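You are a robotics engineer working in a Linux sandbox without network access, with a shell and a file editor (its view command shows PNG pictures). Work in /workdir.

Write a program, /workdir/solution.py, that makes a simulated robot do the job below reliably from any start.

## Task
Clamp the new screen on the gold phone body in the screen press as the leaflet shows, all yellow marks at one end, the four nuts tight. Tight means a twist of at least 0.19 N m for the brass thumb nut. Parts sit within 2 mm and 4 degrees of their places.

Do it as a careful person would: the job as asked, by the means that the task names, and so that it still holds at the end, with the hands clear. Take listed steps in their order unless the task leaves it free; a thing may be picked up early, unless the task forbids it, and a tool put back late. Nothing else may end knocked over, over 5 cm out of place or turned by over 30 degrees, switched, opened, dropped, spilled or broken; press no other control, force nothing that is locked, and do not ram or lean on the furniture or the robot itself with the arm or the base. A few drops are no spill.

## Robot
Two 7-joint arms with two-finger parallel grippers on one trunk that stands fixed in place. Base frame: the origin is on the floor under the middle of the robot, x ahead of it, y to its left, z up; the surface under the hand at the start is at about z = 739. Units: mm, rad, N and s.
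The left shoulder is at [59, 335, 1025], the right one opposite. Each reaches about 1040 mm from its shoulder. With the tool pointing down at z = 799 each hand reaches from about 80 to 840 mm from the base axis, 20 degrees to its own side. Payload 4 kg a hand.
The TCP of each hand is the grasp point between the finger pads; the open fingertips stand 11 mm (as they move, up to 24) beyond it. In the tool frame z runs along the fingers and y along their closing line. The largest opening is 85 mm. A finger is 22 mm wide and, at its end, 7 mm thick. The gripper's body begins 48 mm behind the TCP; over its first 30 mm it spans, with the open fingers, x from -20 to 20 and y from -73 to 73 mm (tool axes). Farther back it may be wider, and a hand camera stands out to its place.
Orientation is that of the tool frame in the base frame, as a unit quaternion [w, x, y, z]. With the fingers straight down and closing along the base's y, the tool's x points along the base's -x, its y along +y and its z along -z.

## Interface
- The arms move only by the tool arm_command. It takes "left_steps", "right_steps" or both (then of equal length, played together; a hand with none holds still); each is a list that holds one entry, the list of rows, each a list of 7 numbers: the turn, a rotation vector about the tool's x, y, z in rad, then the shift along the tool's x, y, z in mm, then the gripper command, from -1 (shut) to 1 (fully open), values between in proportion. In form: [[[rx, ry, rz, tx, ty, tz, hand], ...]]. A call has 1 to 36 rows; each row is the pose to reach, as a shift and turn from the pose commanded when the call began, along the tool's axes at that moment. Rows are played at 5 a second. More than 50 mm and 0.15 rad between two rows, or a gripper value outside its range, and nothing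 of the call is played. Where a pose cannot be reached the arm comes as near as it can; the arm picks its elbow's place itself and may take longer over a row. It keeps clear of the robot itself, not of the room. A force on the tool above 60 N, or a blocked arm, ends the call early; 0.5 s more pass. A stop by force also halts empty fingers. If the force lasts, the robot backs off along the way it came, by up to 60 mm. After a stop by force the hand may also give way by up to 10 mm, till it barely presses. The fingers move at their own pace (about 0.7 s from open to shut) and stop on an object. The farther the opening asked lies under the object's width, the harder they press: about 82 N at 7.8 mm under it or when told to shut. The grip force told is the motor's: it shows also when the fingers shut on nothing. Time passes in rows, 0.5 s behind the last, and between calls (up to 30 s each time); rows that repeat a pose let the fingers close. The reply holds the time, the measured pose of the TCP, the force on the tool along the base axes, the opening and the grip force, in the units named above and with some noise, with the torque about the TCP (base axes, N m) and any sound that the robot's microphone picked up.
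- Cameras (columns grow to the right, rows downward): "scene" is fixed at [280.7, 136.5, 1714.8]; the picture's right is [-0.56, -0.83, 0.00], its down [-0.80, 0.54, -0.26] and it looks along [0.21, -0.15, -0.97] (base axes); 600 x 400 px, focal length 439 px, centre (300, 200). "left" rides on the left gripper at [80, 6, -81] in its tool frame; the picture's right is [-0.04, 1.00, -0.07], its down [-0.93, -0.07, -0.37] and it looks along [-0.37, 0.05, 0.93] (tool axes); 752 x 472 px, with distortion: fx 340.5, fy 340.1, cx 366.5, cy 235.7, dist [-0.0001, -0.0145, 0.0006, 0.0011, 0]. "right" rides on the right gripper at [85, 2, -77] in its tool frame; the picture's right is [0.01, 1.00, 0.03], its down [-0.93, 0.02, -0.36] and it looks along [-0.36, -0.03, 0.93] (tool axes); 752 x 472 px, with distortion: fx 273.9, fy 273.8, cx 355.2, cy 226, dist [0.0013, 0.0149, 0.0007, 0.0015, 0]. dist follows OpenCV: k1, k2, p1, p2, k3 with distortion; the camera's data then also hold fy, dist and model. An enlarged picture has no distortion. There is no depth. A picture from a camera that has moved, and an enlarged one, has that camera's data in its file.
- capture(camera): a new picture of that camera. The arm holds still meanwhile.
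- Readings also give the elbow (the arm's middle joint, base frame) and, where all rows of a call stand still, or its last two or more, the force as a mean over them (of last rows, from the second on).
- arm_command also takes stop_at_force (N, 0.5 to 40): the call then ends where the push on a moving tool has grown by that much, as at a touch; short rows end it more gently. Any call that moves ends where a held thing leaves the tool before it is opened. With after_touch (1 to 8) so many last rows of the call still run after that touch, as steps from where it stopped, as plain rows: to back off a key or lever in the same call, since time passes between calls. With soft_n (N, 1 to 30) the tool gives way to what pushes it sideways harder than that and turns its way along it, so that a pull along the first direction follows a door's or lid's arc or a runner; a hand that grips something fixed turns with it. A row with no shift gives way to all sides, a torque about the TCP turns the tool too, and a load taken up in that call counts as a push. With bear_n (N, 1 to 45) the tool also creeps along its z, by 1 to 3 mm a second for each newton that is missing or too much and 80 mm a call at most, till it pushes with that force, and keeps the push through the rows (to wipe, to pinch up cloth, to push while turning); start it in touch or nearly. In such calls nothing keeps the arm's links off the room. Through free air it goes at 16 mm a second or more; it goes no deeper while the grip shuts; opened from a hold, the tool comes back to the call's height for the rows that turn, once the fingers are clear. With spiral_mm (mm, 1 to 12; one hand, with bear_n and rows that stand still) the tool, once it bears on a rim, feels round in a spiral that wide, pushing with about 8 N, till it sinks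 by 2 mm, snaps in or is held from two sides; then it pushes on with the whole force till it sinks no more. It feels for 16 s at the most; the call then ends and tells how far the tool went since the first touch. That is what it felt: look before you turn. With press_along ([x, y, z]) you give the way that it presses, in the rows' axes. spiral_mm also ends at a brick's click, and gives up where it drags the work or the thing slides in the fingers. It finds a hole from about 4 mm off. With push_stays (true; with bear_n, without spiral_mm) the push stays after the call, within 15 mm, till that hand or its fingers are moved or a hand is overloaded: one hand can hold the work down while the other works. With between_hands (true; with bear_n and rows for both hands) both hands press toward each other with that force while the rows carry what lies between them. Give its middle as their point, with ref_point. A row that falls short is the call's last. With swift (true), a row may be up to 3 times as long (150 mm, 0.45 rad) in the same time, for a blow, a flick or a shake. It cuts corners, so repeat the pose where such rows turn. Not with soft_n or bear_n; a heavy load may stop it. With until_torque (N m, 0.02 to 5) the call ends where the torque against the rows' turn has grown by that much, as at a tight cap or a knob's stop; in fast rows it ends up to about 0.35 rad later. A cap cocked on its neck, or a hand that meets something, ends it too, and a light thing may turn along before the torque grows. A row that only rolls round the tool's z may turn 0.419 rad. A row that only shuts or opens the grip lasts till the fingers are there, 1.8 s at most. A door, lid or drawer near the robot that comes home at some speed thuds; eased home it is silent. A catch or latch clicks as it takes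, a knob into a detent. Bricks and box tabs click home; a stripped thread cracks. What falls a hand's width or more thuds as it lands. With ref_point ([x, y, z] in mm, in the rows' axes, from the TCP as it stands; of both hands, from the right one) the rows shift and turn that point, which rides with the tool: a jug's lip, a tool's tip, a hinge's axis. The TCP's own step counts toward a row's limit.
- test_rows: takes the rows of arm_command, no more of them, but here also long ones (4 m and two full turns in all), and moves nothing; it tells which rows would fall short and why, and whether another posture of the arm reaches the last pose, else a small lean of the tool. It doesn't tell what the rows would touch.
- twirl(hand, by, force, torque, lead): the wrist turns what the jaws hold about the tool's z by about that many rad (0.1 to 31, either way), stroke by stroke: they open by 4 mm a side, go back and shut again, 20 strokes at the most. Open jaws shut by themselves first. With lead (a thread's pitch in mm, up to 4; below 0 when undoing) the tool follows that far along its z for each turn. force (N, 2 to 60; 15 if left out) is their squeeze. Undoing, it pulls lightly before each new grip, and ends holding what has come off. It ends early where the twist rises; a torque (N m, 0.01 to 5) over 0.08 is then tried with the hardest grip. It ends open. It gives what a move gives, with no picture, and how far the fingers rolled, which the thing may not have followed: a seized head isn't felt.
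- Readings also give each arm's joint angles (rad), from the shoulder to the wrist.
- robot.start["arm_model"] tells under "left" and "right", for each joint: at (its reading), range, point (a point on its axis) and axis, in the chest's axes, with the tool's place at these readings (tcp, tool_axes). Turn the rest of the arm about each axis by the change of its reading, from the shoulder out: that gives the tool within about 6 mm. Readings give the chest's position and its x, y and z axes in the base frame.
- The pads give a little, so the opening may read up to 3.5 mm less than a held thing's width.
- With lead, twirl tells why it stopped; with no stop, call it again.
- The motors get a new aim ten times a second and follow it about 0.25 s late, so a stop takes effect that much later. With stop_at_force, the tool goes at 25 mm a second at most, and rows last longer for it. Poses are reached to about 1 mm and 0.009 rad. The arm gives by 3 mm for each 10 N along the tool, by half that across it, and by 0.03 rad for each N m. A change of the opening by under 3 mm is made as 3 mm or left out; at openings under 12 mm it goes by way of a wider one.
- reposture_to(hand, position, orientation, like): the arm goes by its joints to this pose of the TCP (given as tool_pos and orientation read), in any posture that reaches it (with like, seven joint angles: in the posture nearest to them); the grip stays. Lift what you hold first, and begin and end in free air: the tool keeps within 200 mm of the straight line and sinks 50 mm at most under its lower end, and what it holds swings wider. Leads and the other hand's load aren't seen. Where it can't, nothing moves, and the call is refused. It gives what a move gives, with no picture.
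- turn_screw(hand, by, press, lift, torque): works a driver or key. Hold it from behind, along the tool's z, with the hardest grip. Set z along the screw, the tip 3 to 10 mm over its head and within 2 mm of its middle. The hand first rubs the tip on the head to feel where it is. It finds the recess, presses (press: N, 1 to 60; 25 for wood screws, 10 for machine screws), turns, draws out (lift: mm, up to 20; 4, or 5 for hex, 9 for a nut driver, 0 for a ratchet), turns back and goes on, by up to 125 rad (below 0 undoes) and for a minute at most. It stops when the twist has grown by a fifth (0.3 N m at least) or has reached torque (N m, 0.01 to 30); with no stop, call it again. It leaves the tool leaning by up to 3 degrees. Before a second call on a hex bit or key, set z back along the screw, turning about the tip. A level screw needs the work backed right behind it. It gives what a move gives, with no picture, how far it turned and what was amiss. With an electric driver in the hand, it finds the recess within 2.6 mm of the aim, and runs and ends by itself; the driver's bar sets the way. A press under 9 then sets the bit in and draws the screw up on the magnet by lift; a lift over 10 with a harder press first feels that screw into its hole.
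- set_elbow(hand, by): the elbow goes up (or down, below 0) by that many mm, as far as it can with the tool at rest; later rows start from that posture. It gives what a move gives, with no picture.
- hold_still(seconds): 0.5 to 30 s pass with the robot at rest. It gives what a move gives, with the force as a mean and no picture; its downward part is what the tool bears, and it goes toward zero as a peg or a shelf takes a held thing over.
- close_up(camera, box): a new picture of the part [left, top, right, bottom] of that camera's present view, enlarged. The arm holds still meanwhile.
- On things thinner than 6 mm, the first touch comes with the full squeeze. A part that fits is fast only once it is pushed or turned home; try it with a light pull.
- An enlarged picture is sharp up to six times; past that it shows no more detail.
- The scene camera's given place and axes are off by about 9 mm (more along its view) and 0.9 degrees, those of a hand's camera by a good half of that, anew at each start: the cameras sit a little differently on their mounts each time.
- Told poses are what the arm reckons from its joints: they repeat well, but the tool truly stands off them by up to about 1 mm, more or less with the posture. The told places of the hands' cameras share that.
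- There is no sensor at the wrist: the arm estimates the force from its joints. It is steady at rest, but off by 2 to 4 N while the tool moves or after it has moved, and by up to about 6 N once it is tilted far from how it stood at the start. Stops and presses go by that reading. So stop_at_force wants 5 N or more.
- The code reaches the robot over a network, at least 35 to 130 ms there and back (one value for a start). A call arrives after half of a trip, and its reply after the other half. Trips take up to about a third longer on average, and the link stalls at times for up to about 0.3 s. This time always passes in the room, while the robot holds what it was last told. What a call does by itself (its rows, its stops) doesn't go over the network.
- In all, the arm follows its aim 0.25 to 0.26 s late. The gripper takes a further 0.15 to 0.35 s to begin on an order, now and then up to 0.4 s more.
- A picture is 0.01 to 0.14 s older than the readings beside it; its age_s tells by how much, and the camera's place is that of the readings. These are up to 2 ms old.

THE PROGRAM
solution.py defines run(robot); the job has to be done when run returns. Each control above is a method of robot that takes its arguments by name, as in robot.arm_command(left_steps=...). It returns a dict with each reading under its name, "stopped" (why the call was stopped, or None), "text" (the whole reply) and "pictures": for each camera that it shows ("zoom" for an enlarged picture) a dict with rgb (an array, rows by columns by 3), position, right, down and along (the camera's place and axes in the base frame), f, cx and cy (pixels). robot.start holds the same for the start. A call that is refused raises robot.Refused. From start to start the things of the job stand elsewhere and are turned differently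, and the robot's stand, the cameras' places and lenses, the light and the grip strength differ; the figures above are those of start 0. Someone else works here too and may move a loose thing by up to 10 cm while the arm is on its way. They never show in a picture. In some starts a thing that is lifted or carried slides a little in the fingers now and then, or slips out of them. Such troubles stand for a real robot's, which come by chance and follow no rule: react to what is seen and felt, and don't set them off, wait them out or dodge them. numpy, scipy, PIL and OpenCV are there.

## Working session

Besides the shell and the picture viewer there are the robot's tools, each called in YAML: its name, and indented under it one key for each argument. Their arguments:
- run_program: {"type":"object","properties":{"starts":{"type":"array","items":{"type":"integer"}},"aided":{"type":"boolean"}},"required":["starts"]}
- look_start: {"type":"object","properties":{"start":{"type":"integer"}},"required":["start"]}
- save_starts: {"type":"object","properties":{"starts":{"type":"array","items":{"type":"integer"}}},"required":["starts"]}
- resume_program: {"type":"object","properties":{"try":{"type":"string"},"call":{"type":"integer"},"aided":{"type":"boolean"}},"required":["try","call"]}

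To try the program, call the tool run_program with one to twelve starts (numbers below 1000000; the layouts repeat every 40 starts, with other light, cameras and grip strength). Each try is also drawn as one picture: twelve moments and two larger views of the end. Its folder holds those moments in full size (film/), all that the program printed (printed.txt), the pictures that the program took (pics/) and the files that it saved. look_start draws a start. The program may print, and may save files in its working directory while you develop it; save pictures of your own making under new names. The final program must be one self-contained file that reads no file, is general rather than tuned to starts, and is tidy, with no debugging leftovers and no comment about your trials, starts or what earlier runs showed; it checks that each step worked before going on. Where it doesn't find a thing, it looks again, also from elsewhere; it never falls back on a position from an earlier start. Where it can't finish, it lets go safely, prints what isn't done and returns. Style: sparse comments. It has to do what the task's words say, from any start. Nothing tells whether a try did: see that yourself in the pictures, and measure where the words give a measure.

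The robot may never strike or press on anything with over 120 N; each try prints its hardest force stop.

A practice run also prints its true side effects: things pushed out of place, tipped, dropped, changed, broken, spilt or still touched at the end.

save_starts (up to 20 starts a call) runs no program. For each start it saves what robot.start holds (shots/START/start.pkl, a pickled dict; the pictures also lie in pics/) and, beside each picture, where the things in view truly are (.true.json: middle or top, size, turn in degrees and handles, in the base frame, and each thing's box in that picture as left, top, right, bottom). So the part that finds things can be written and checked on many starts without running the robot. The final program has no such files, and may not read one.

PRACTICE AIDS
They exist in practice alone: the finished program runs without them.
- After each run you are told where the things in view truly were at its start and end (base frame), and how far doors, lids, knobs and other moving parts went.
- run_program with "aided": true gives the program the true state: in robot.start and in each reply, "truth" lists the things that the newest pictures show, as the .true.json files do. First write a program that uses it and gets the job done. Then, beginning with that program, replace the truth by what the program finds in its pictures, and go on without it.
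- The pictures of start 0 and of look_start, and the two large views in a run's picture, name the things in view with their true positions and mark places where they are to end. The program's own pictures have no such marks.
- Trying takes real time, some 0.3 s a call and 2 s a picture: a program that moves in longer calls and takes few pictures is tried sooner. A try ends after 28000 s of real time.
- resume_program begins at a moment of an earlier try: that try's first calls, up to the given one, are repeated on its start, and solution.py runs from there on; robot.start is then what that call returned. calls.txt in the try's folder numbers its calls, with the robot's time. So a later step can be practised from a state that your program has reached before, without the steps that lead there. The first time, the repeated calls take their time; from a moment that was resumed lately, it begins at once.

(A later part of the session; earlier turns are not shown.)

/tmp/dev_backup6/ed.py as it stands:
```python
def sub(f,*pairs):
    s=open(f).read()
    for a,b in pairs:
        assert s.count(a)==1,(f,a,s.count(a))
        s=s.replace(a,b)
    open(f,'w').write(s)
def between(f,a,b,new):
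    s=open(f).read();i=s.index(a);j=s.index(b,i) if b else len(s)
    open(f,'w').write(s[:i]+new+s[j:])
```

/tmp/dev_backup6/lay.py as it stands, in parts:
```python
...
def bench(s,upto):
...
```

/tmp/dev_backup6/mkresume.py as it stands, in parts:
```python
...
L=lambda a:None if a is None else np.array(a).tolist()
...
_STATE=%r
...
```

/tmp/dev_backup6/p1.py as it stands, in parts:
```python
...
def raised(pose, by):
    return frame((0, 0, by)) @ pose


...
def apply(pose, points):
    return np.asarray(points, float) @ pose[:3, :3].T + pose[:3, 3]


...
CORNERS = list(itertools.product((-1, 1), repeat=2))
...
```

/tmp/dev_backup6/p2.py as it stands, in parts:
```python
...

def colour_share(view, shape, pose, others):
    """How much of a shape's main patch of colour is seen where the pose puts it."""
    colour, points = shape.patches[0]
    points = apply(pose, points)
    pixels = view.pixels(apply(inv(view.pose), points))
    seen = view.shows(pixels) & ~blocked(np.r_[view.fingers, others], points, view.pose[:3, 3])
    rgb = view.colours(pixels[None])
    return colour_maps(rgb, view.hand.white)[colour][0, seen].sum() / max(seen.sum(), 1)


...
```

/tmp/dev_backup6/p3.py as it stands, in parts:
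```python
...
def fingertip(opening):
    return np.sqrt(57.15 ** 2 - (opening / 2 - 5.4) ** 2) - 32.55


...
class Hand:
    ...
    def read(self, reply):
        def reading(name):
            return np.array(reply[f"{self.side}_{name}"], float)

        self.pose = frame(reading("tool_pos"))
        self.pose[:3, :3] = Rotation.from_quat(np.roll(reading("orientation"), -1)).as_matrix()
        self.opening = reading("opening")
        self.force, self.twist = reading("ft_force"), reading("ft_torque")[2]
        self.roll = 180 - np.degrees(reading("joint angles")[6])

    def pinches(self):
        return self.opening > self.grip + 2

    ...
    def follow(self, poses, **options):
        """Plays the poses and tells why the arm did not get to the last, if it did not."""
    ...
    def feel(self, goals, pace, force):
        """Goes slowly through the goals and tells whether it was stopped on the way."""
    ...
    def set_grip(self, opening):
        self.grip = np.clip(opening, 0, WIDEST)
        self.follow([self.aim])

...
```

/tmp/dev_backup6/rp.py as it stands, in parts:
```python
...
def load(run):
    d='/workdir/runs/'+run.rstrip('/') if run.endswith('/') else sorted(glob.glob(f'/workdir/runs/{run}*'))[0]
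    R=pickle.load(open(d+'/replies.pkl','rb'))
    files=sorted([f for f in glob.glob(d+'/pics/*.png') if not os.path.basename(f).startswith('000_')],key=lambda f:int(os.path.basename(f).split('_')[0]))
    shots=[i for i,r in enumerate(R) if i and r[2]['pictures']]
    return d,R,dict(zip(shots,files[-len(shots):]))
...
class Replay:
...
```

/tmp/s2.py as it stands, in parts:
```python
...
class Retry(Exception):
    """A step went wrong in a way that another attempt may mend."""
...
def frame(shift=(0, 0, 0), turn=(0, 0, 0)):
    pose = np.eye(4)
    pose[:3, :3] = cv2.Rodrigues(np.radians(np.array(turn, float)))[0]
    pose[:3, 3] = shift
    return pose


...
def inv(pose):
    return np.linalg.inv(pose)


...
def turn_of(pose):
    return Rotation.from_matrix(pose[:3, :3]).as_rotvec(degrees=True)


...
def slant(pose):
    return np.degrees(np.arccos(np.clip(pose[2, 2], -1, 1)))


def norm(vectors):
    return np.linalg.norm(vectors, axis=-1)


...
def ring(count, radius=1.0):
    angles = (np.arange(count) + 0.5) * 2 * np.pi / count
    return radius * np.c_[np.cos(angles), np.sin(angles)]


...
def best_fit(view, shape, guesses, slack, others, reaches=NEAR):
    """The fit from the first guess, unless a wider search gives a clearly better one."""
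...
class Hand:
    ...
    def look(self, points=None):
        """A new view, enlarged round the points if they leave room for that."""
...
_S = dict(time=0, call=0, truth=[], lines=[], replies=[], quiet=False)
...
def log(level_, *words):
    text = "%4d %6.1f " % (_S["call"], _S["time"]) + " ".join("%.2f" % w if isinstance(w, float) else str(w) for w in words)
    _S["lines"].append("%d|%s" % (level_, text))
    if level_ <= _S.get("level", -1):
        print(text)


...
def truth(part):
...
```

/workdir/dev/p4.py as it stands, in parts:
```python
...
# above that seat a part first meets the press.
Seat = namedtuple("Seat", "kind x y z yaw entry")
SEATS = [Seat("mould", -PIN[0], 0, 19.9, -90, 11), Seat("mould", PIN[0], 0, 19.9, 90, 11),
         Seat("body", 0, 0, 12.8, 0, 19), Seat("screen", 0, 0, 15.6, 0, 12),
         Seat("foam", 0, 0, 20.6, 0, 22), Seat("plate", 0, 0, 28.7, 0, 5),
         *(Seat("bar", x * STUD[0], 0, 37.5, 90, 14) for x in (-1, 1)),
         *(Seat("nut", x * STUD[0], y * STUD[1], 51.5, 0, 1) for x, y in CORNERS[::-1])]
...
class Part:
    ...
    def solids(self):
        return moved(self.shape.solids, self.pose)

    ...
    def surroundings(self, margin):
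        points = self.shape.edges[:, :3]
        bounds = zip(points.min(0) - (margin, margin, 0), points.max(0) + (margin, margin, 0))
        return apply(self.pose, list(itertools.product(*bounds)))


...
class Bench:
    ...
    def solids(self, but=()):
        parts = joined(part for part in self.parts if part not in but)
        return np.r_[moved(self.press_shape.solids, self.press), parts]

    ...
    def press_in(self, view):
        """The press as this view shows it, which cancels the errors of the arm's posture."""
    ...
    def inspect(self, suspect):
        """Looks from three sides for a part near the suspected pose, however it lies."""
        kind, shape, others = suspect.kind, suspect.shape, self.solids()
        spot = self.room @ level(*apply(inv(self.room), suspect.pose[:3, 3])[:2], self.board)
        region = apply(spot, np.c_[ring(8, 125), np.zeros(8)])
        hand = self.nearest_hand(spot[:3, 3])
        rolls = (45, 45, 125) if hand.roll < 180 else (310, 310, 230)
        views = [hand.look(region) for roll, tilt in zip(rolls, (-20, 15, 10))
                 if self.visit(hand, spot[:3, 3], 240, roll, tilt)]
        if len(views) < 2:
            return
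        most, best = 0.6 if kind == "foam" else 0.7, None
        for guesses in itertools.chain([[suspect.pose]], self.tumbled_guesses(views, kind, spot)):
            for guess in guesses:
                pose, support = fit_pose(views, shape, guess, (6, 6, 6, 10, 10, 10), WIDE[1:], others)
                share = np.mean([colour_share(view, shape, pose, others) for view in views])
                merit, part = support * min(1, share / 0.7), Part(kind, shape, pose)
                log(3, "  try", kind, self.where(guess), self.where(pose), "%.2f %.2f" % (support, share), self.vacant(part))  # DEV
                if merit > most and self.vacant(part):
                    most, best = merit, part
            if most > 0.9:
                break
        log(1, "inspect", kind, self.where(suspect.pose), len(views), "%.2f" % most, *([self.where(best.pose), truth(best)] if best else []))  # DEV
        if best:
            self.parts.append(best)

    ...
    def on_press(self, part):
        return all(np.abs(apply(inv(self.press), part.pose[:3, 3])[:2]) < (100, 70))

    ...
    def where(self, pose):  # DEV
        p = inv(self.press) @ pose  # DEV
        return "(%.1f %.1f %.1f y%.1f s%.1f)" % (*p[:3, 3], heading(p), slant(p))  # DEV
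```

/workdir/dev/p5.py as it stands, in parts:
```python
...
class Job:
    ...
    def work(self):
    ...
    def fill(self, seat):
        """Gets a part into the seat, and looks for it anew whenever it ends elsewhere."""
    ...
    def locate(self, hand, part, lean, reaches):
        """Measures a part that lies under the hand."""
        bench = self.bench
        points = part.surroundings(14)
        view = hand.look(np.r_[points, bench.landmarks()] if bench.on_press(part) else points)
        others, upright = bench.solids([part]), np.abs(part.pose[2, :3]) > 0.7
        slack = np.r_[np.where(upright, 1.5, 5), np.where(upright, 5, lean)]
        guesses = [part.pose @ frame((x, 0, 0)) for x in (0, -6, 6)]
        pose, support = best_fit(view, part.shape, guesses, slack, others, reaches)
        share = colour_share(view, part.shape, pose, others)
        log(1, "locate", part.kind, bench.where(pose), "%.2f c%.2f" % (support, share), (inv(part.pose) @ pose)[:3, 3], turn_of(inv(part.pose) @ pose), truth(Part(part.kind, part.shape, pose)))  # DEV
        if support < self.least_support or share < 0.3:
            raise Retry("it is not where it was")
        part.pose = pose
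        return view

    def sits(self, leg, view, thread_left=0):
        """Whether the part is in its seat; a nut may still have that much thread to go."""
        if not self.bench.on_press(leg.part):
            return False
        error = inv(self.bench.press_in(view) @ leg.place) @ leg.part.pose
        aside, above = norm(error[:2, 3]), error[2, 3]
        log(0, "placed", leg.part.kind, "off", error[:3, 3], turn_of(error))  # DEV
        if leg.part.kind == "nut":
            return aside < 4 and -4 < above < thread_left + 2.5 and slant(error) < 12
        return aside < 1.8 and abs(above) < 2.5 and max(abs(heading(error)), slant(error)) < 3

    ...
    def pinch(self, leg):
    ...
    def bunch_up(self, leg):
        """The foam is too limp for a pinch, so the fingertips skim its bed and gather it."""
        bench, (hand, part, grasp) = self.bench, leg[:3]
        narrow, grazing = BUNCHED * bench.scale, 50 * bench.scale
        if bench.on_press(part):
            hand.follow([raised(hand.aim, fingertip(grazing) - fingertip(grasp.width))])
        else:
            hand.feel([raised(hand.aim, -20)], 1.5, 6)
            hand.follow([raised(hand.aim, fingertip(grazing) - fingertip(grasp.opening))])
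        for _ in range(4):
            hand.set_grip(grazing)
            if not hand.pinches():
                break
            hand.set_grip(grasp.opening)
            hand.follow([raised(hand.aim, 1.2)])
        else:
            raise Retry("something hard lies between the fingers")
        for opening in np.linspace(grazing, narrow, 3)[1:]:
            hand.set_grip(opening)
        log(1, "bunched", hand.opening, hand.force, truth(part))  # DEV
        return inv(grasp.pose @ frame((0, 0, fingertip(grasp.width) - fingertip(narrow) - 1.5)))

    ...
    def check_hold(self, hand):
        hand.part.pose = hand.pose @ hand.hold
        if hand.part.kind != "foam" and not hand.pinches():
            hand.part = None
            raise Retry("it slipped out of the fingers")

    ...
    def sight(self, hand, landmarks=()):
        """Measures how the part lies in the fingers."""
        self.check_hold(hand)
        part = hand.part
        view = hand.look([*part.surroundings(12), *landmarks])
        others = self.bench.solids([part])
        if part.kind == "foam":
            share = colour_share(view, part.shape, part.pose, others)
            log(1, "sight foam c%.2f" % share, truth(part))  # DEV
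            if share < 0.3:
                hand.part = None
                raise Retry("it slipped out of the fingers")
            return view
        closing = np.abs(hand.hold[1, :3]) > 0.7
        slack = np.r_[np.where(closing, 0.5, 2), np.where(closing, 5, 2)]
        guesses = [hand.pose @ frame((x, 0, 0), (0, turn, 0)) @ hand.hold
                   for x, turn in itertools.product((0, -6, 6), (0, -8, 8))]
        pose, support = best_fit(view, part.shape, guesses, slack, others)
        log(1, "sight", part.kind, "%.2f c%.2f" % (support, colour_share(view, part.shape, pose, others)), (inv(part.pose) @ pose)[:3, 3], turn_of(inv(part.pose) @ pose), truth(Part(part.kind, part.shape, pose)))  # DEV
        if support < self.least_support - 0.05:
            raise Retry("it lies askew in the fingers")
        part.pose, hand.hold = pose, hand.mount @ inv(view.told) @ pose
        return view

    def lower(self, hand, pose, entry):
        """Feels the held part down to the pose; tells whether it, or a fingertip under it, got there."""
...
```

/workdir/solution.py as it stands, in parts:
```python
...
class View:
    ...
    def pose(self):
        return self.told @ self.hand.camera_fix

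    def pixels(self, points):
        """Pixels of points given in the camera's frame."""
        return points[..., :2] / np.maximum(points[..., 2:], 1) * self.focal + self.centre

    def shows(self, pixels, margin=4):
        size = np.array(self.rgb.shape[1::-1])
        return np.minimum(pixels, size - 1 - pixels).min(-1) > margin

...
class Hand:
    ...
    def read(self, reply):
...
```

View /tmp/m.png

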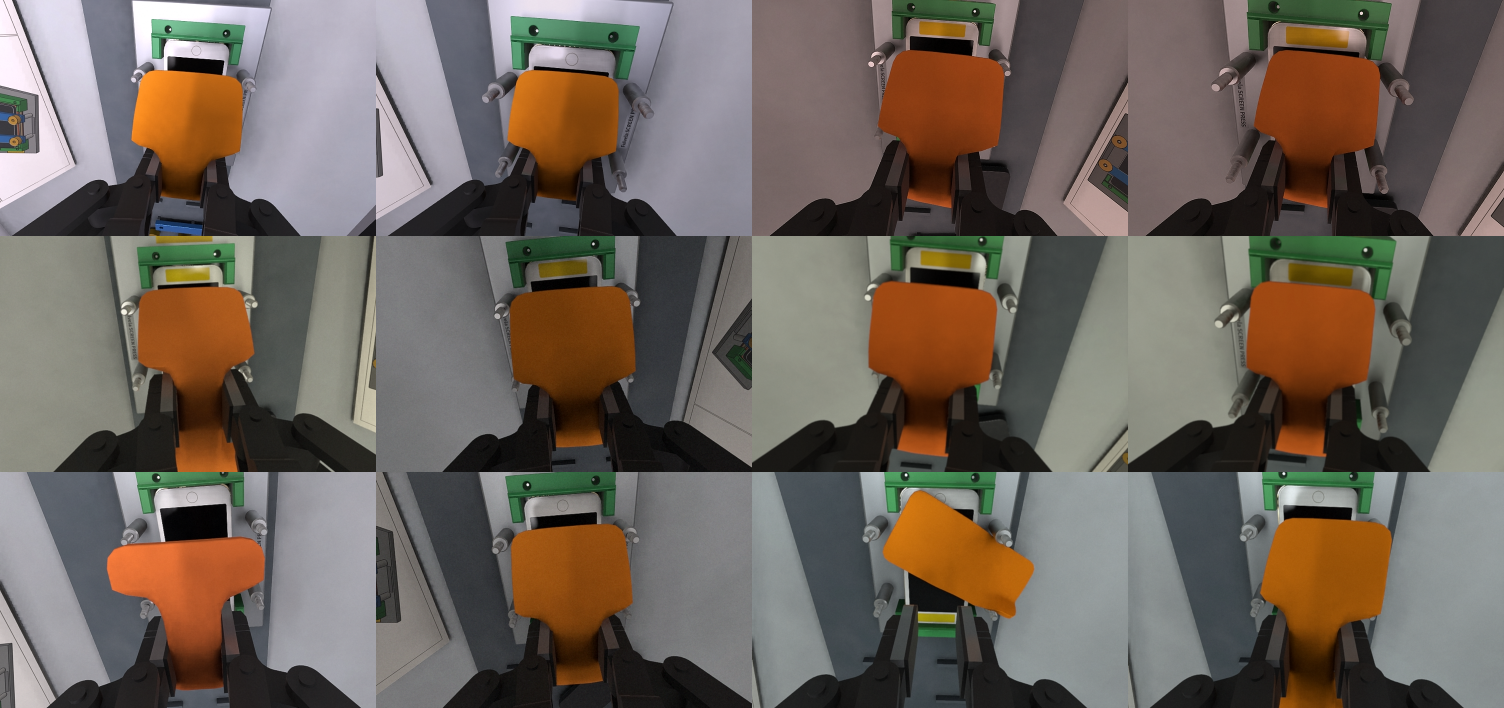

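```bash
cd /workdir && sed -n '1041,1046p;1075,1083p;1112,1123p;1269,1274p' runs/025_start1/log.txt | sed -E 's/ +/ /g; s/\[ /[/g; s/ \]/]/g' | cut -c1-170; python - <<'E'
import sys
sys.path.insert(0,'dev')
from rp import load
d,R,F=load('025_start1/')
for c in (229,230,231,232,233,234):
    r=R[c][2];print(c,R[c][0],r.get('right_tool_pos'),r.get('right_opening'),r['stopped'])
print(R[232][2]['text'][:600])
for t in R[229][2]['truth']: print(t)
E
```

```text
2| 256 541.9 move right 13 err [-0.51 0.14 -0.94] [0.03 0.19 0.29] F [1. -1.3 1.9] open 71.2 T -0.02 roll 302/293 
2| 257 542.7 move right 1 err [0.64 -0. 0.01] [0.1 0.05 0.2] F [0.8 -1.5 0.7] open 71.2 T 0.07 roll 301/293 
2| 258 543.9 move right 1 err [0.35 0.4 3.51] [0.13 0.12 -0.43] F [-0.6 -1.5 6.4] open 53.2 T 0.12 roll 301/292 
2| 259 545.5 move right 1 err [0.95 0.4 6.41] [0.13 0.12 -0.43] F [0.1 -1. 1.1] open 37.2 T 0.11 roll 301/292 ['stopped in row 1 (right hand): the held thing left the too
2| 260 547.5 move right 1 err [0.5 0.5 0.9] [0.08 -0.08 -0.] F [-0.3 -0.9 3.3] open 24.0 T 0.04 roll 301/292 
1| 260 547.5 bunched 24.0 [-0.3 -0.9 3.3] T[-0.2 -1.2 -1.7] yaw -94.0/-93 tilt 0
2| 282 578.5 move right 12 err [0.21 -0.15 0.16] [0.2 0.09 0.1] F [0.8 -0.1 1.5] open 71.2 T -0.06 roll 302/292 
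2| 283 579.3 move right 1 err [0.15 -0.11 0.09] [0.06 -0.01 0.08] F [0.5 -0.3 0.7] open 71.2 T 0.09 roll 302/292 
2| 284 581.0 move right 1 err [0.6 0.03 5.56] [0.05 0.16 0.13] F [0.2 -1.5 6.8] open 56.8 T 0.16 roll 302/293 
2| 285 582.7 move right 1 err [0.9 0.13 5.26] [0.05 0.16 0.13] F [0.9 -2.2 0.2] open 71.5 T -0.06 roll 302/293 
2| 286 583.5 move right 1 err [-0.27 -0.11 -1.32] [0.03 0.11 0.09] F [1.6 -1.3 1.5] open 71.5 T 0.26 roll 302/293 
2| 287 584.7 move right 1 err [0.21 0.52 0.88] [0.1 -0.17 0.14] F [0.8 -1.5 3.4] open 53.5 T 0.12 roll 302/293 
2| 288 586.7 move right 1 err [0.85 0.47 2.81] [0.32 -0.05 0.09] F [1.2 -0.7 5.6] open 39.2 T 0.03 roll 302/293 
2| 289 588.3 move right 1 err [-0.01 0.73 3.17] [-0.19 0.22 -0.24] F [-0.3 -0.7 8.] open 22.5 T 0.01 roll 301/293 
1| 289 588.3 bunched 22.5 [-0.3 -0.7 8.] T[-2.3 -2.6 -2.5] yaw -93.0/-93 tilt 0
2| 311 620.6 move right 12 err [-0.1 -0. -1.16] [-0.01 0.09 0.03] F [0.8 0.1 2.2] open 71.2 T 0.05 roll 301/292 
2| 312 621.4 move right 1 err [-0.17 -0. 0.66] [0.15 0.06 0.01] F [1. 0.2 1.2] open 71.2 T 0.11 roll 301/292 
2| 313 623.3 move right 1 err [0.58 0.2 5.16] [0.27 0.03 0.] F [-1.7 -1.1 6.5] open 57.2 T 0.21 roll 302/292 
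2| 314 625.0 move right 1 err [0.88 0.2 4.96] [0.27 0.03 0.] F [0.6 -0.3 1.] open 71.5 T 0.18 roll 302/292 
2| 315 625.8 move right 1 err [0.32 -0.86 -1.23] [-0.21 0.12 0.02] F [-0.1 -0.2 1.7] open 71.5 T 0.00 roll 301/292 
2| 316 627.6 move right 1 err [0.82 -0.2 4.44] [0.5 0.06 -0.01] F [-1.2 -0.4 6.] open 56.5 T 0.00 roll 302/292 
2| 317 630.1 move right 1 err [0.32 -0.4 7.04] [0.42 0.31 -0.01] F [0.7 0.7 0.4] open 71.2 T 0.02 roll 302/292 
2| 318 630.9 move right 1 err [0.03 -0.38 -3.47] [-0.28 -0.18 0.1] F [0.4 0.7 1.3] open 71.2 T 0.12 roll 301/292 
2| 319 632.8 move right 1 err [-0.38 0.13 -1.13] [-0.03 -0.13 0.06] F [0.7 0. 1.5] open 53.2 T 0.19 roll 301/292 ['stopped in row 1 (right hand): the held thing left the 
2| 320 634.0 move right 1 err [1. -0.3 2.2] [0.24 -0.09 -0.01] F [1.5 -0.2 2.7] open 39.5 T 0.03 roll 301/292 
2| 321 635.2 move right 1 err [0.2 0.09 2.94] [0.41 0.01 -0.02] F [0.8 0.2 4.8] open 24.0 T 0.03 roll 301/292 
1| 321 635.2 bunched 24.0 [0.8 0.2 4.8] T[1.2 -2.6 -2.4] yaw -94.0/-93 tilt 0
2| 372 715.2 move right 13 err [-0.47 0.25 -1.25] [-0.05 -0.09 0.1] F [0. -0.8 1.1] open 71.2 T 0.28 roll 302/293 
2| 373 716.0 move right 1 err [0.07 0.18 -0.] [0.04 -0.15 0.06] F [0.4 -0.4 -0.3] open 71.2 T 0.06 roll 302/293 
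2| 374 717.2 move right 1 err [1.05 0.02 2.2] [0.27 -0.19 0.04] F [0.6 -0.4 2.3] open 53.5 T -0.16 roll 302/293 
2| 375 719.3 move right 1 err [2.04 -1.18 3.74] [0.44 0.26 -0.06] F [2.2 -0.8 5.4] open 39.5 T -0.03 roll 302/293 
2| 376 720.9 move right 1 err [2.12 -1.03 4.32] [0.39 0.1 -0.13] F [2. -1.8 6.] open 23.5 T 0.12 roll 302/293 
1| 376 720.9 bunched 23.5 [2. -1.8 6.] T[6.7 -3.7 -2.4] yaw -102.0/86 tilt 0
229 close_up None None None
230 arm_command [680.4, -75.1, 786.3] 71.2 None
231 arm_command [680.5, -75.4, 788.3] 71.2 None
232 arm_command [683.8, -75.6, 793.4] 50.8 stopped in row 1 (right hand): the held thing left the tool; the commanded pose is now the measured one
233 arm_command [683.5, -74.9, 795.0] 39.2 None
234 arm_command [683.5, -74.3, 796.8] 20.0 None
time: 507.0
left_tool_pos: [359.6, 292.1, 979.4]
left_orientation: [-0.001, 0.866, -0.501, 0.002]
left_ft_force: [0.5, 0.8, 0.8]
left_mean force: [0.68, 0.67, 0.66]
left_ft_torque: [0.01, 0.15, -0.12]
left_opening: 77.5
left_grasp_force: 0.1
left_joint angles: [-0.908, 0.213, -1.189, 1.997, 0.227, 1.072, 0.667]
left_elbow: [104.0, 401.1, 1436.9]
right_tool_pos: [683.8, -75.6, 793.4]
right_orientation: [-0.003, -0.688, 0.726, -0.002]
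right_ft_force: [-0.2, -0.2, -0.7]
right_mean force: [-0.15, -0.32, 2.28]
right_ft_torque: [0.06, 0.0, 0.04]
right_opening: 50.8
right_grasp_force: 0.1
right_joint
{'name': 'green mould end', 'centre': [677.0, -143.0, 763.0], 'size': [33.0, 82.0, 26.0], 'yaw': -93.0, 'tilt': 0, 'foot_top_z': [750.0, 775.0]}
{'name': 'blue clamp bar', 'centre': [713.0, 200.0, 748.0], 'size': [21.0, 127.0, 9.0], 'yaw': -94.0, 'tilt': 0, 'foot_top_z': [743.0, 752.0]}
{'name': 'green mould end', 'centre': [685.0, -12.0, 763.0], 'size': [33.0, 82.0, 26.0], 'yaw': 86.0, 'tilt': 0, 'foot_top_z': [750.0, 775.0]}
{'name': 'blue clamp bar', 'centre': [661.0, -356.0, 748.0], 'size': [21.0, 127.0, 9.0], 'yaw': 91.0, 'tilt': 0, 'foot_top_z': [743.0, 752.0]}
{'name': 'gold phone body', 'centre': [682.0, -77.0, 760.0], 'size': [133.0, 62.0, 8.0], 'yaw': -93.0, 'tilt': 0, 'foot_top_z': [756.0, 764.0]}
{'name': 'new white screen', 'centre': [681.0, -78.0, 766.0], 'size': [133.0, 62.0, 3.0], 'yaw': -93.0, 'tilt': 0, 'foot_top_z': [764.0, 767.0]}
{'name': 'orange foam pad', 'centre': [681.0, -74.0, 775.0], 'size': [132.0, 61.0, 5.0], 'yaw': -93.0, 'tilt': 0, 'foot_top_z': [767.0, 782.0]}
{'name': 'black pressure plate', 'centre': [731.0, -262.0, 748.0], 'size': [132.0, 61.0, 9.0], 'yaw': -94.0, 'tilt': 0, 'foot_top_z': [743.0, 752.0]}
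{'name': 'brass thumb nut', 'centre': [673.0, 247.0, 743.0], 'size': [28.0, 28.0, 15.0], 'yaw': -76.0, 'tilt': 0, 'foot_top_z': [736.0, 751.0]}
{'name': 'brass thumb nut', 'centre': [744.0, 236.0, 743.0], 'size': [28.0, 28.0, 15.0], 'yaw': -101.0, 'tilt': 0, 'foot_top_z': [736.0, 751.0]}
{'name': 'brass thumb nut', 'centre': [650.0, -411.0, 743.0], 'size': [28.0, 28.0, 15.0], 'yaw': 81.0, 'tilt': 0, 'foot_top_z': [736.0, 751.0]}
{'name': 'brass thumb nut', 'centre': [722.0, -402.0, 743.0], 'size': [28.0, 28.0, 15.0], 'yaw': 61.0, 'tilt': 0, 'foot_top_z': [736.0, 751.0]}
{'name': 'screen press', 'centre': [682.0, -78.0, 766.0], 'size': [198.0, 133.0, 61.0], 'yaw': -94.0, 'tilt': 0, 'foot_top_z': [736.0, 797.0]}
{'name': 'grey job board', 'centre': [710.0, -80.0, 737.0], 'size': [711.0, 189.0, 13.0], 'yaw': -94.0, 'tilt': 0, 'foot_top_z': [730.0, 743.0]}
{'name': 'leaflet', 'centre': [941.0, -27.0, 863.0], 'size': [420.0, 193.0, 265.0], 'yaw': -89.0, 'tilt': 0, 'foot_top_z': [730.0, 995.0]}
```

```bash
cd /workdir && cat dev/dev.py dev/mkresume.py build.py; head -5 runs/025_start1/calls.txt; sed -n 228,234p runs/025_start1/calls.txt | cut -c1-200
```

```text
import pickle as _pickle, time as _time, traceback as _tb
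np.set_printoptions(precision=2, suppress=True, linewidth=200)
_S = dict(time=0, call=0, truth=[], lines=[], replies=[], quiet=False)
_NAMES = dict(plate='black pressure plate', bar='blue clamp bar', nut='brass thumb nut', body='gold phone body', mould='green mould end', screen='new white screen', foam='orange foam pad')


def log(level_, *words):
    text = "%4d %6.1f " % (_S["call"], _S["time"]) + " ".join("%.2f" % w if isinstance(w, float) else str(w) for w in words)
    _S["lines"].append("%d|%s" % (level_, text))
    if level_ <= _S.get("level", -1):
        print(text)


def extra(d):
    return [l[:150] for l in d['text'].split('\n') if l and not l.startswith(('left_', 'right_', 'chest', 'time')) and 'allow a turn' not in l] or ""


def truth(part):
    ts = [t for t in _S["truth"] if t["name"] == _NAMES[part.kind]]
    if not ts:
        return ""
    mid = apply(part.pose, (0, 8.6 * part.shape.height / 19.9, -0.4 * part.shape.height) if part.kind == "mould" else (0, 0, -part.shape.height / 2))
    t = min(ts, key=lambda t: norm(t["centre"] - mid))
    return "T%s yaw %s/%.0f tilt %s" % (np.round(mid - t["centre"], 1), t["yaw"], heading(part.pose), t.get("tilt"))


class _Recorder:
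    def __init__(self, robot):
        self._r, self.start, self.Refused = robot, robot.start, robot.Refused
        self._keep("start", {}, robot.start)

    def _keep(self, name, k, d):
        _S["time"] = d.get("time", _S["time"])
        if d.get("truth"):
            _S["truth"] = d["truth"]
        d = dict(d)
        d["pictures"] = {c: {a: b for a, b in p.items() if a != "rgb"} for c, p in d.get("pictures", {}).items()}
        _S["replies"].append((name, k, d))

    def __getattr__(self, name):
        def call(**k):
            _S["call"] += 1
            if _S["time"] > _S.get("cap", 1700):
                raise RuntimeError("cap")
            d = getattr(self._r, name)(**k)
            self._keep(name, k, d)
            return d
        return call


_run = run


def run(robot):
    t0, c0 = _time.time(), _time.process_time()
    try:
        _run(_Recorder(robot))
    except Exception:
        log(-1, _tb.format_exc()[-900:])
    log(-1, "end: real %.0f cpu %.0f retries %d" % (_time.time() - t0, _time.process_time() - c0, sum("RETRY" in l for l in _S["lines"])))
    open("log.txt", "w").write("\n".join(_S["lines"]) + "\n")
    _pickle.dump(_S["replies"], open("replies.pkl", "wb"))
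# mkresume.py run call exp.py : solution.py = current parts + the bench's state at that call + experiment(job)
import sys,base64,subprocess;sys.path.insert(0,'/workdir/dev')
from rp import *
G,job,fits=replay(sys.argv[1],int(sys.argv[2]));b=job.bench
L=lambda a:None if a is None else np.array(a).tolist()
st=dict(scale=float(b.scale),press=L(b.press),parts=[(p.kind,L(p.pose),None if p.seat is None else G['SEATS'].index(p.seat)) for p in b.parts],
  hands=[dict({k:L(getattr(h,k)) for k in('aim','grip','mount','camera_fix','press','hold','parked')},part=b.parts.index(h.part) if h.part in b.parts else None) for h in b.hands])
open('/tmp/state.py','w').write('''
_STATE=%r
def _run(robot):
    robot.start["pictures"]={c:robot.capture(camera=c)["pictures"][c] for c in("left","right")}
    robot.start["arm_model"]={c:dict(point=[0,(58.5,335*k,0)]) for c,k in(("left",1),("right",-1))}
    job=Job(robot);b=job.bench;b.resize(_STATE["scale"]);b.press=np.array(_STATE["press"])
    for k,p,s in _STATE["parts"]:
        b.parts.append(Part(k,b.shapes[k],np.array(p)));b.parts[-1].seat=None if s is None else SEATS[s]
    for h,s in zip(b.hands,_STATE["hands"]):
        for k,v in s.items(): setattr(h,k,np.array(v) if isinstance(v,list) else v)
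        h.part=None if s["part"] is None else b.parts[s["part"]]
    experiment(job)
'''%st)
subprocess.run(['python','/workdir/build.py','/tmp/state.py',*sys.argv[3:]])
import sys
src=''.join(open(f'/workdir/dev/p{i}.py').read().rstrip('\n')+'\n\n\n' for i in (1,2,3,4,5)).rstrip('\n')+'\n'
if 'final' in sys.argv:
    import re
    src=''.join(l for l in src.splitlines(True) if not l.rstrip().endswith('# DEV'))
    src=re.sub(r'\n{4,}','\n\n\n',src)
else:
    src+=open('/workdir/dev/dev.py').read()
    for f in sys.argv[1:]: src+=open(f).read()
open('/workdir/solution.py','w').write(src)
compile(src,'solution.py','exec')
print(len(src.splitlines()),'lines')
1 3.7 s arm_command
2 6.3 s arm_command
3 6.4 s close_up
4 8.4 s arm_command
5 8.5 s close_up
228 500.6 s arm_command
229 500.7 s close_up
230 503.9 s arm_command
231 504.7 s arm_command
232 507.0 s arm_command
233 507.9 s arm_command
234 509.5 s arm_command
```

```bash
cd /workdir && python - <<'E'
import sys
sys.path.insert(0,'dev')
from rp import load
import numpy as np
d,R,F=load('025_start1/')
ft=lambda o:np.sqrt(57.15**2-(o/2-5.4)**2)-32.55
for c in [*range(212,219),*range(230,236),*range(256,262),*range(282,291)]:
    r=R[c][2]
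    if 'right_tool_pos' in r: print(c,r['right_tool_pos'],r['right_opening'],'tip %.1f'%(r['right_tool_pos'][2]-ft(r['right_opening'])),r['right_grasp_force'],r['right_ft_force'],np.round(R[c][1]['right_steps'][0][-1][3:],2),(r['stopped'] or '')[:60])
E
```

```text
212 [645.5, -256.8, 758.5] 70.5 tip 742.3 0.1 [-0.3, -0.6, 2.1] [-0.23 -0.7  81.1   0.67] 
213 [646.4, -256.7, 752.1] 70.8 tip 736.0 0.1 [0.2, -0.8, 2.8] [-2.5e-01  1.0e-02  2.0e+01  6.7e-01] stopped in row 9 (right hand): the force on the tool changed
214 [645.2, -256.8, 755.4] 70.8 tip 739.3 0.1 [0.2, -0.8, -0.6] [ 0.06 -0.01 -4.4   0.67] 
215 [645.8, -256.8, 756.1] 53.5 tip 735.6 0.0 [0.3, -0.2, 0.5] [0.   0.   0.   0.26] 
216 [647.1, -256.8, 758.6] 36.0 tip 735.4 0.3 [0.2, -1.5, 4.6] [ 0.   -0.    0.   -0.09] 
217 [645.1, -256.4, 759.7] 23.5 tip 735.5 4.5 [-1.9, -1.1, 8.4] [-0.   -0.    0.   -0.44] 
218 [645.5, -256.6, 771.2] 23.5 tip 747.0 4.1 [0.4, -1.1, -0.3] [  0.19  -0.03 -15.    -0.44] 
230 [680.4, -75.1, 786.3] 71.2 tip 770.3 0.0 [0.5, 0.2, 0.7] [-0.25 -0.3  54.23  0.67] 
231 [680.5, -75.4, 788.3] 71.2 tip 772.3 0.0 [0.0, 0.1, 0.0] [ 0.01  0.01 -1.63  0.67] 
232 [683.8, -75.6, 793.4] 50.8 tip 772.4 0.1 [-0.2, -0.2, -0.7] [ 0.    0.   -0.    0.26] stopped in row 1 (right hand): the held thing left the tool;
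233 [683.5, -74.9, 795.0] 39.2 tip 772.2 0.2 [-0.2, -0.8, 1.8] [ 0.    0.    0.   -0.09] 
234 [683.5, -74.3, 796.8] 20.0 tip 772.4 0.9 [-1.3, -0.7, 4.8] [-0.    0.    0.   -0.44] 
235 [683.3, -74.8, 808.0] 23.5 tip 783.8 0.0 [0.2, -0.4, -1.5] [ 9.0e-02  1.0e-02 -1.5e+01 -4.4e-01] 
256 [682.3, -77.3, 787.4] 71.2 tip 771.4 0.1 [1.0, -1.3, 1.9] [ 3.44 -0.64 53.01  0.67] 
257 [683.3, -77.4, 789.7] 71.2 tip 773.7 0.0 [0.8, -1.5, 0.7] [-0.12  0.01 -1.62  0.67] 
258 [683.2, -77.0, 793.2] 53.2 tip 772.7 9.2 [-0.6, -1.5, 6.4] [0.   0.   0.   0.26] 
259 [683.8, -77.0, 796.1] 37.2 tip 773.0 0.0 [0.1, -1.0, 1.1] [ 0.    0.    0.   -0.09] stopped in row 1 (right hand): the held thing left the tool;
260 [684.3, -76.5, 797.0] 24.0 tip 772.8 0.1 [-0.3, -0.9, 3.3] [-0.    0.    0.   -0.44] 
261 [684.2, -76.7, 810.6] 24.0 tip 786.4 0.1 [-0.4, -0.5, -0.9] [ -1.07   0.02 -14.96  -0.44] 
282 [679.9, -77.0, 788.7] 71.2 tip 772.7 0.1 [0.8, -0.1, 1.5] [ 3.71 -0.71 52.73  0.67] 
283 [679.9, -77.0, 790.3] 71.2 tip 774.3 0.1 [0.5, -0.3, 0.7] [-0.12  0.01 -1.62  0.67] 
284 [680.4, -76.9, 795.8] 56.8 tip 776.0 12.3 [0.2, -1.5, 6.8] [ 0.   -0.    0.    0.26] 
285 [680.7, -76.8, 795.5] 71.5 tip 779.6 0.0 [0.9, -2.2, 0.2] [ 0.   -0.    0.    0.67] 
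286 [679.8, -77.0, 791.7] 71.5 tip 775.8 0.0 [1.6, -1.3, 1.5] [-0.09  0.   -1.2   0.67] 
287 [680.2, -76.4, 793.5] 53.5 tip 773.0 0.0 [0.8, -1.5, 3.4] [0.   0.   0.   0.26] 
288 [680.9, -76.3, 795.7] 39.2 tip 772.9 0.0 [1.2, -0.7, 5.6] [-0.    0.    0.   -0.09] 
289 [680.3, -75.9, 796.9] 22.5 tip 772.6 1.4 [-0.3, -0.7, 8.0] [ 0.    0.    0.   -0.44] 
290 [680.0, -77.1, 806.1] 24.8 tip 781.9 0.0 [-0.7, -0.2, 0.4] [-1.140e+00  1.000e-02 -1.496e+01 -4.400e-01] 
```

```bash
cd /workdir && cp -r dev /tmp/dev_backup7 && python - <<'E'
import sys
sys.path.insert(0,'dev')
from ed import *
sub('dev/p5.py',
('''        if bench.on_press(part):
            hand.follow([raised(hand.aim, fingertip(grazing) - fingertip(grasp.width))])
        else:
            hand.feel([raised(hand.aim, -20)], 1.5, 6)
            hand.follow([raised(hand.aim, fingertip(grazing) - fingertip(grasp.opening))])
        for _ in range(4):
            hand.set_grip(grazing)
            if not hand.pinches():
                break
''','''        over_screen = (hand.aim - hand.press)[2, 3] - fingertip(grasp.width) - SCREEN_TOP * bench.scale
        if hand.feel([raised(hand.aim, -max(0, over_screen) if bench.on_press(part) else -20)], 1.5, 6):
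            hand.follow([raised(hand.aim, fingertip(grazing) - fingertip(grasp.opening))])
        for _ in range(4):
            hand.set_grip(grazing)
            if hand.squeeze < 25:
                break
'''),
('''        share = colour_share(view, part.shape, pose, others)
        log(1, "locate"''','''        share = colour_share(view, part.shape.patches[0], pose, others)
        log(1, "locate"'''),
('''            share = colour_share(view, part.shape, part.pose, others)
            log(1, "sight foam c%.2f" % share, truth(part))  # DEV
            if share < 0.3:
''','''            wings = self.bench.scale * np.c_[21 * CORNERS + hand.grasp.pinch[:2], np.zeros(4)]
            share = colour_share(view, ("orange", wings), part.pose, others)
            log(1, "sight foam c%.2f" % share, truth(part))  # DEV
            if share < 0.3:
'''),
('colour_share(view, part.shape, pose, others)), (inv','colour_share(view, part.shape.patches[0], pose, others)), (inv'))
sub('dev/p4.py',('colour_share(view, shape, pose, others)','colour_share(view, shape.patches[0], pose, others)'),
('Seat("screen", 0, 0, 15.6, 0, 12)','Seat("screen", 0, 0, SCREEN_TOP, 0, 12)'),
('Seat = namedtuple("Seat", "kind x y z yaw entry")\n','Seat = namedtuple("Seat", "kind x y z yaw entry")\nSCREEN_TOP = 15.6\n'))
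sub('dev/p2.py',('''def colour_share(view, shape, pose, others):
    """How much of a shape's main patch of colour is seen where the pose puts it."""
    colour, points = shape.patches[0]
    points = apply(pose, points)
''','''def colour_share(view, patch, pose, others):
    """How much of a patch of colour is seen where the pose puts it."""
    colour, points = patch[0], apply(pose, patch[1])
'''))
sub('dev/p3.py',('''        self.opening = reading("opening")
''','''        self.opening, self.squeeze = reading("opening"), reading("grasp_force")
'''))
sub('dev/mkresume.py',('press=L(b.press),','press=L(b.press),room=L(b.room),'),('b.press=np.array(_STATE["press"])','b.press=np.array(_STATE["press"]);b.room=np.array(_STATE["room"])'))
E
grep -n "CORNERS =" dev/p1.py; sed -n 1,149p dev/p1.py
```

```text
140:CORNERS = list(itertools.product((-1, 1), repeat=2))
"""Clamps the new screen on the phone body in the screen press.

Lengths are in mm and angles in degrees; poses are 4 x 4 matrices. The press
frame lies on the middle of its base plate, with the yellow mark at -x; the
room frame stays where that was at first. A part's frame lies on its top face,
with x along its length.
"""
import functools
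import itertools
from collections import Counter, namedtuple

import cv2
import numpy as np
from scipy.ndimage import gaussian_filter1d
from scipy.optimize import least_squares
from scipy.spatial.transform import Rotation


class Retry(Exception):
    """A step went wrong in a way that another attempt may mend."""


class GiveUp(Exception):
    """The job cannot be finished."""


# ---------------------------------------------------------------- geometry

def frame(shift=(0, 0, 0), turn=(0, 0, 0)):
    pose = np.eye(4)
    pose[:3, :3] = cv2.Rodrigues(np.radians(np.array(turn, float)))[0]
    pose[:3, 3] = shift
    return pose


def level(x, y, z, yaw=0):
    return frame((x, y, z), (0, 0, yaw))


def raised(pose, by):
    return frame((0, 0, by)) @ pose


def inv(pose):
    return np.linalg.inv(pose)


def apply(pose, points):
    return np.asarray(points, float) @ pose[:3, :3].T + pose[:3, 3]


def turn_of(pose):
    return Rotation.from_matrix(pose[:3, :3]).as_rotvec(degrees=True)


def heading(pose):
    return np.degrees(np.arctan2(pose[1, 0] - pose[0, 1], pose[0, 0] + pose[1, 1]))


def slant(pose):
    return np.degrees(np.arccos(np.clip(pose[2, 2], -1, 1)))


def norm(vectors):
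    return np.linalg.norm(vectors, axis=-1)


def unit(vectors):
    vectors = np.asarray(vectors, float)
    return vectors / np.maximum(norm(vectors), 1e-9)[..., None]


def prism(corners, bottom, top):
    """A convex solid as 18 half spaces, from an anticlockwise outline."""
    corners = np.array(corners, float)
    along = unit(np.roll(corners, -1, 0) - corners)
    out = np.c_[along[:, 1], -along[:, 0]]
    sides = np.c_[out, np.zeros(len(out)), -(out * corners).sum(1)]
    return np.resize(np.r_[sides, [[0, 0, 1, -top], [0, 0, -1, bottom]]], (18, 4))


def box(xs, ys, zs):
    (x0, x1), (y0, y1) = sorted(xs), sorted(ys)
    return prism([(x0, y0), (x1, y0), (x1, y1), (x0, y1)], *sorted(zs))


def ring(count, radius=1.0):
    angles = (np.arange(count) + 0.5) * 2 * np.pi / count
    return radius * np.c_[np.cos(angles), np.sin(angles)]


def cylinder(x, y, radius, bottom, top):
    return prism(ring(16, radius) + (x, y), bottom, top)


def slab(a, b, radius, height):
    corners = ring(16, radius)
    return prism(corners + np.sign(corners) * (a - radius, b - radius), -height, 0)


def moved(solids, pose):
    return solids @ inv(pose)


NOTHING = np.zeros((0, 18, 4))


def beyond_faces(solids, points):
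    return solids[..., :3] @ np.transpose(points) + solids[..., 3:]


def clearance(solids, points):
    return beyond_faces(solids, points).max(1).min()


def blocked(solids, points, eye, grow=0.0):
    """Which of the sight lines from the points to the eye cross a solid."""
    near = beyond_faces(solids, points) - grow
    change = beyond_faces(solids, [eye]) - grow - near
    change[np.abs(change) < 1e-9] = 1e-9
    crossing = -near / change
    enter = np.where(change < 0, crossing, 0).max(1, initial=0)
    leave = np.where(change > 0, crossing, 1).min(1, initial=1)
    return (enter < leave).any(0)


# ------------------------------------------------------------------ shapes

# The way that the logarithm of a colour changes across an edge, going inward.
ANY, DARK = np.zeros(3), unit((-1, -1, -1))
RED, GREEN, BLUE = unit((2, -1, -1)), unit((-1, 2, -1)), unit((-1, 0, 1))
YELLOW, ORANGE = unit((1, 1, -2)), unit((1, 0, -1))

PIN = np.array([69.5, 24, 10.8])
STUD = np.array([32, 48, 43.6])
SHOULDER = 29.5
BASE_HEIGHT = 13
BOARD_THICKNESS = 5.7
RAIL_HEIGHT = 7.3
CORNERS = list(itertools.product((-1, 1), repeat=2))


def line(start, end, count, cue=ANY):
    """Edge samples: rows of point, direction and colour cue to the left."""
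    start, end = np.array(start, float), np.array(end, float)
    share = 0.06 + 0.88 * (np.arange(count)[:, None] + 0.5) / count
    return np.c_[start + (end - start) * share, np.tile(np.r_[unit(end - start), cue], (count, 1))]
```

```bash
cd /workdir && nproc && sed -i 's/np.c_\[21 \* CORNERS + hand.grasp.pinch\[:2\], np.zeros(4)\]/np.c_[ring(4, 30) + hand.grasp.pinch[:2], np.zeros(4)]/' dev/p5.py && cat > /tmp/wings.py <<'E'
import sys
sys.path.insert(0,'/workdir/dev')
from rp import *
import cv2
from multiprocessing import Pool
def one(a):
    run,upto=a
    r=Replay(run+'/',upto);G={'__name__':'sol'}
    exec(open(r.d+'/solution.py').read(),G);G['_S']['level']=-2
    out=[];cs=G['colour_share']
    def share(view,shape,pose,others):
        h=view.hand
        if h.part is not None and h.part.kind=='foam':
            res=[]
            for (x,y) in ((21,21),(23,23),(21,24)):
                class S: patches=[('orange',job.bench.scale*np.c_[np.array(G['CORNERS'])*(x,y)+h.grasp.pinch[:2],np.zeros(4)])]
                pts=G['apply'](pose,S.patches[0][1]);px=view.pixels(G['apply'](G['inv'](view.pose),pts))
                seen=view.shows(px)&~G['blocked'](np.r_[view.fingers,others],pts,view.pose[:3,3])
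                res.append('%.2f/%d'%(cs(view,S,pose,others),seen.sum()))
            out.append('%d %s x%s'%(r.i,' '.join(res),h.grasp.pinch[0]))
        return cs(view,shape,pose,others)
    G['colour_share']=share
    job=G['Job'](G['_Recorder'](r))
    import io,contextlib
    with contextlib.redirect_stdout(io.StringIO()):
        try: job.work()
        except Done: pass
    return run+' | '+' | '.join(out)
if __name__=='__main__':
    with Pool(4) as p:
        for l in p.imap(one,[('025_start1',295),('020_start9',149),('020_start2',157),('021_start18',123),('021_start3',132),('021_start4',125),('021_start0',110),('021_start8',127),('024_start15',389),('024_start3',283),('024_start12',392)]): print(l,flush=True)
E
OMP_NUM_THREADS=1 timeout 570 python /tmp/wings.py
```

```text
2
025_start1 | 238 0.00/2 0.00/2 0.00/2 x0 | 240 1.00/2 0.50/2 0.00/2 x0 | 264 0.00/2 0.00/2 0.00/2 x0 | 266 1.00/2 0.00/2 0.00/2 x0 | 293 0.00/2 0.00/2 0.00/2 x0 | 295 1.00/2 0.50/2 0.00/2 x0
020_start9 | 146 1.00/2 1.00/2 1.00/2 x0 | 148 1.00/2 1.00/2 1.00/2 x0
020_start2 | 154 1.00/2 1.00/2 1.00/2 x0 | 156 1.00/2 1.00/2 1.00/2 x0
021_start18 | 120 1.00/2 1.00/2 1.00/2 x0 | 122 1.00/2 1.00/2 1.00/2 x0
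021_start3 | 129 1.00/2 1.00/2 1.00/2 x0 | 131 1.00/2 1.00/2 1.00/2 x0
021_start4 | 122 1.00/2 1.00/2 1.00/2 x0 | 124 1.00/2 1.00/2 1.00/2 x0
021_start0 | 106 1.00/2 1.00/2 1.00/2 x0 | 108 1.00/2 1.00/2 1.00/2 x0
021_start8 | 124 1.00/2 1.00/2 1.00/2 x0 | 126 1.00/2 1.00/2 1.00/2 x0
024_start15 | 202 0.00/2 0.00/2 0.00/2 x-7 | 254 0.00/2 0.00/2 0.00/2 x-7 | 307 0.00/2 0.00/2 0.00/2 x-7 | 334 0.00/2 0.00/2 0.00/2 x0 | 386 1.00/2 1.00/2 1.00/2 x0 | 388 1.00/2 1.00/2 1.00/2 x0
024_start3 | 217 0.00/2 0.00/2 0.00/2 x0 | 280 1.00/2 1.00/2 1.00/2 x0 | 282 1.00/2 1.00/2 1.00/2 x0
024_start12 | 290 0.50/2 0.50/2 0.50/2 x0 | 292 1.00/2 1.00/2 1.00/2 x0 | 297 1.00/2 1.00/2 1.00/2 x0 | 302 1.00/2 1.00/2 1.00/2 x0 | 307 1.00/2 1.00/2 1.00/2 x0 | 312 1.00/2 1.00/2 1.00/2 x0 | 317 1.00/2 1.00/2 1.00/2 x0 | 389 1.00/2 1.00/2 1.00/2 x0 | 391 1.00/2 1.00/2 1.00/2 x0
```

```bash
cd /workdir && python - <<'E'
import sys
sys.path.insert(0,'dev')
from ed import *
between('dev/p5.py','    def sight(self','    def lower(self','''    def sight(self, hand, landmarks=()):
        """Measures how the part lies in the fingers; the foam only has to show its full width beside them."""
        self.check_hold(hand)
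        part = hand.part
        view = hand.look([*part.surroundings(12), *landmarks])
        others = self.bench.solids([part])
        if part.kind == "foam":
            wings = self.bench.scale * np.c_[ring(4, 30) + hand.grasp.pinch[:2], np.zeros(4)]
            pose, support = part.pose, colour_share(view, ("orange", wings), part.pose, others) ** 2
            log(1, "sight foam c%.2f" % support, truth(part))  # DEV
            if support < 0.1:
                hand.part = None
                raise Retry("it slipped out of the fingers")
        else:
            closing = np.abs(hand.hold[1, :3]) > 0.7
            slack = np.r_[np.where(closing, 0.5, 2), np.where(closing, 5, 2)]
            guesses = [hand.pose @ frame((x, 0, 0), (0, turn, 0)) @ hand.hold
                       for x, turn in itertools.product((0, -6, 6), (0, -8, 8))]
            pose, support = best_fit(view, part.shape, guesses, slack, others)
            log(1, "sight", part.kind, "%.2f c%.2f" % (support, colour_share(view, part.shape.patches[0], pose, others)), (inv(part.pose) @ pose)[:3, 3], turn_of(inv(part.pose) @ pose), truth(Part(part.kind, part.shape, pose)))  # DEV
        if support < self.least_support - 0.05:
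            raise Retry("it lies askew in the fingers")
        part.pose, hand.hold = pose, hand.mount @ inv(view.told) @ pose
        return view

''')
E
cat dev/ed.py; grep -n "def sight" -A32 dev/p5.py | tail -12
```

```text
def sub(f,*pairs):
    s=open(f).read()
    for a,b in pairs:
        assert s.count(a)==1,(f,a,s.count(a))
        s=s.replace(a,b)
    open(f,'w').write(s)
def between(f,a,b,new):
    s=open(f).read();i=s.index(a);j=s.index(b,i) if b else len(s)
    open(f,'w').write(s[:i]+new+s[j:])
382-            raise Retry("it lies askew in the fingers")
383-        part.pose, hand.hold = pose, hand.mount @ inv(view.told) @ pose
384-        return view
385-
386-    def lower(self, hand, pose, entry):
387-        """Feels the held part down to the pose; tells whether it, or a fingertip under it, got there."""
388-        goal = pose @ inv(hand.hold)
389-        underside = apply(pose, hand.part.shape.edges[:, :3])[:, 2].min()
390-        overhang = underside - apply(goal, hand_points(int(hand.opening)))[:, 2].min()
391-        overrun = dict(foam=0, nut=6).get(hand.part.kind, 3)
392-        way = [raised(goal, entry + 2), raised(goal, -overrun)]
393-        for _ in range(3):
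```

```bash
cd /workdir && python - <<'E'
import sys
sys.path.insert(0,'dev')
from ed import *
between('dev/p5.py','    def sight(self','    def lower(self','''    def sight(self, hand, landmarks=()):
        """Measures how the part lies in the fingers; the foam only has to show its full width beside them."""
        self.check_hold(hand)
        part = hand.part
        view = hand.look([*part.surroundings(12), *landmarks])
        others = self.bench.solids([part])
        if part.kind == "foam":
            wings = self.bench.scale * np.c_[ring(4, 30) + hand.grasp.pinch[:2], np.zeros(4)]
            support = colour_share(view, ("orange", wings), part.pose, others)
            log(1, "sight foam c%.2f" % support, truth(part))  # DEV
            if support < 0.3:
                hand.part = None
                raise Retry("it slipped out of the fingers")
        else:
            closing = np.abs(hand.hold[1, :3]) > 0.7
            slack = np.r_[np.where(closing, 0.5, 2), np.where(closing, 5, 2)]
            guesses = [hand.pose @ frame((x, 0, 0), (0, turn, 0)) @ hand.hold
                       for x, turn in itertools.product((0, -6, 6), (0, -8, 8))]
            pose, support = best_fit(view, part.shape, guesses, slack, others)
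            log(1, "sight", part.kind, "%.2f c%.2f" % (support, colour_share(view, part.shape.patches[0], pose, others)), (inv(part.pose) @ pose)[:3, 3], turn_of(inv(part.pose) @ pose), truth(Part(part.kind, part.shape, pose)))  # DEV
        if support < self.least_support - 0.04:
            raise Retry("it lies askew in the fingers")
        if part.kind != "foam":
            part.pose, hand.hold = pose, hand.mount @ inv(view.told) @ pose
        return view

''')
sub('dev/p5.py',('''        if not self.bench.on_press(leg.part):
            return False
        error = inv(self.bench.press_in(view) @ leg.place) @ leg.part.pose
        aside, above = norm(error[:2, 3]), error[2, 3]
        log(0, "placed", leg.part.kind, "off", error[:3, 3], turn_of(error))  # DEV
        if leg.part.kind == "nut":
            return aside < 4 and -4 < above < thread_left + 2.5 and slant(error) < 12
''','''        bench, part = self.bench, leg.part
        if not bench.on_press(part):
            return False
        error = inv(bench.press_in(view) @ leg.place) @ part.pose
        aside, above = norm(error[:2, 3]), error[2, 3]
        log(0, "placed", part.kind, "off", error[:3, 3], turn_of(error))  # DEV
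        if part.kind == "nut":
            return aside < 4 and -4 < above < thread_left + 2.5 and slant(error) < 12
        if part.kind == "foam" and colour_share(view, *part.shape.patches, part.pose, bench.solids([part])) < 0.85:
            return False
'''))
E
cat > /tmp/exp.py <<'E'

def experiment(job):
    _S["level"]=1
    _S["cap"]=900
    job.under_way=True
    job.fill(SEATS[4])
    job.fill(SEATS[5])
E
python dev/mkresume.py 025_start1/ 228 /tmp/exp.py
```

```text
1758 lines
Trying the mould again: dropped over the seat for the test
Trying the mould again: dropped over the seat for the test
Trying the body again: dropped over the seat for the test
Trying the screen again: dropped over the seat for the test
Trying the foam again: dropped over the seat for the test
```

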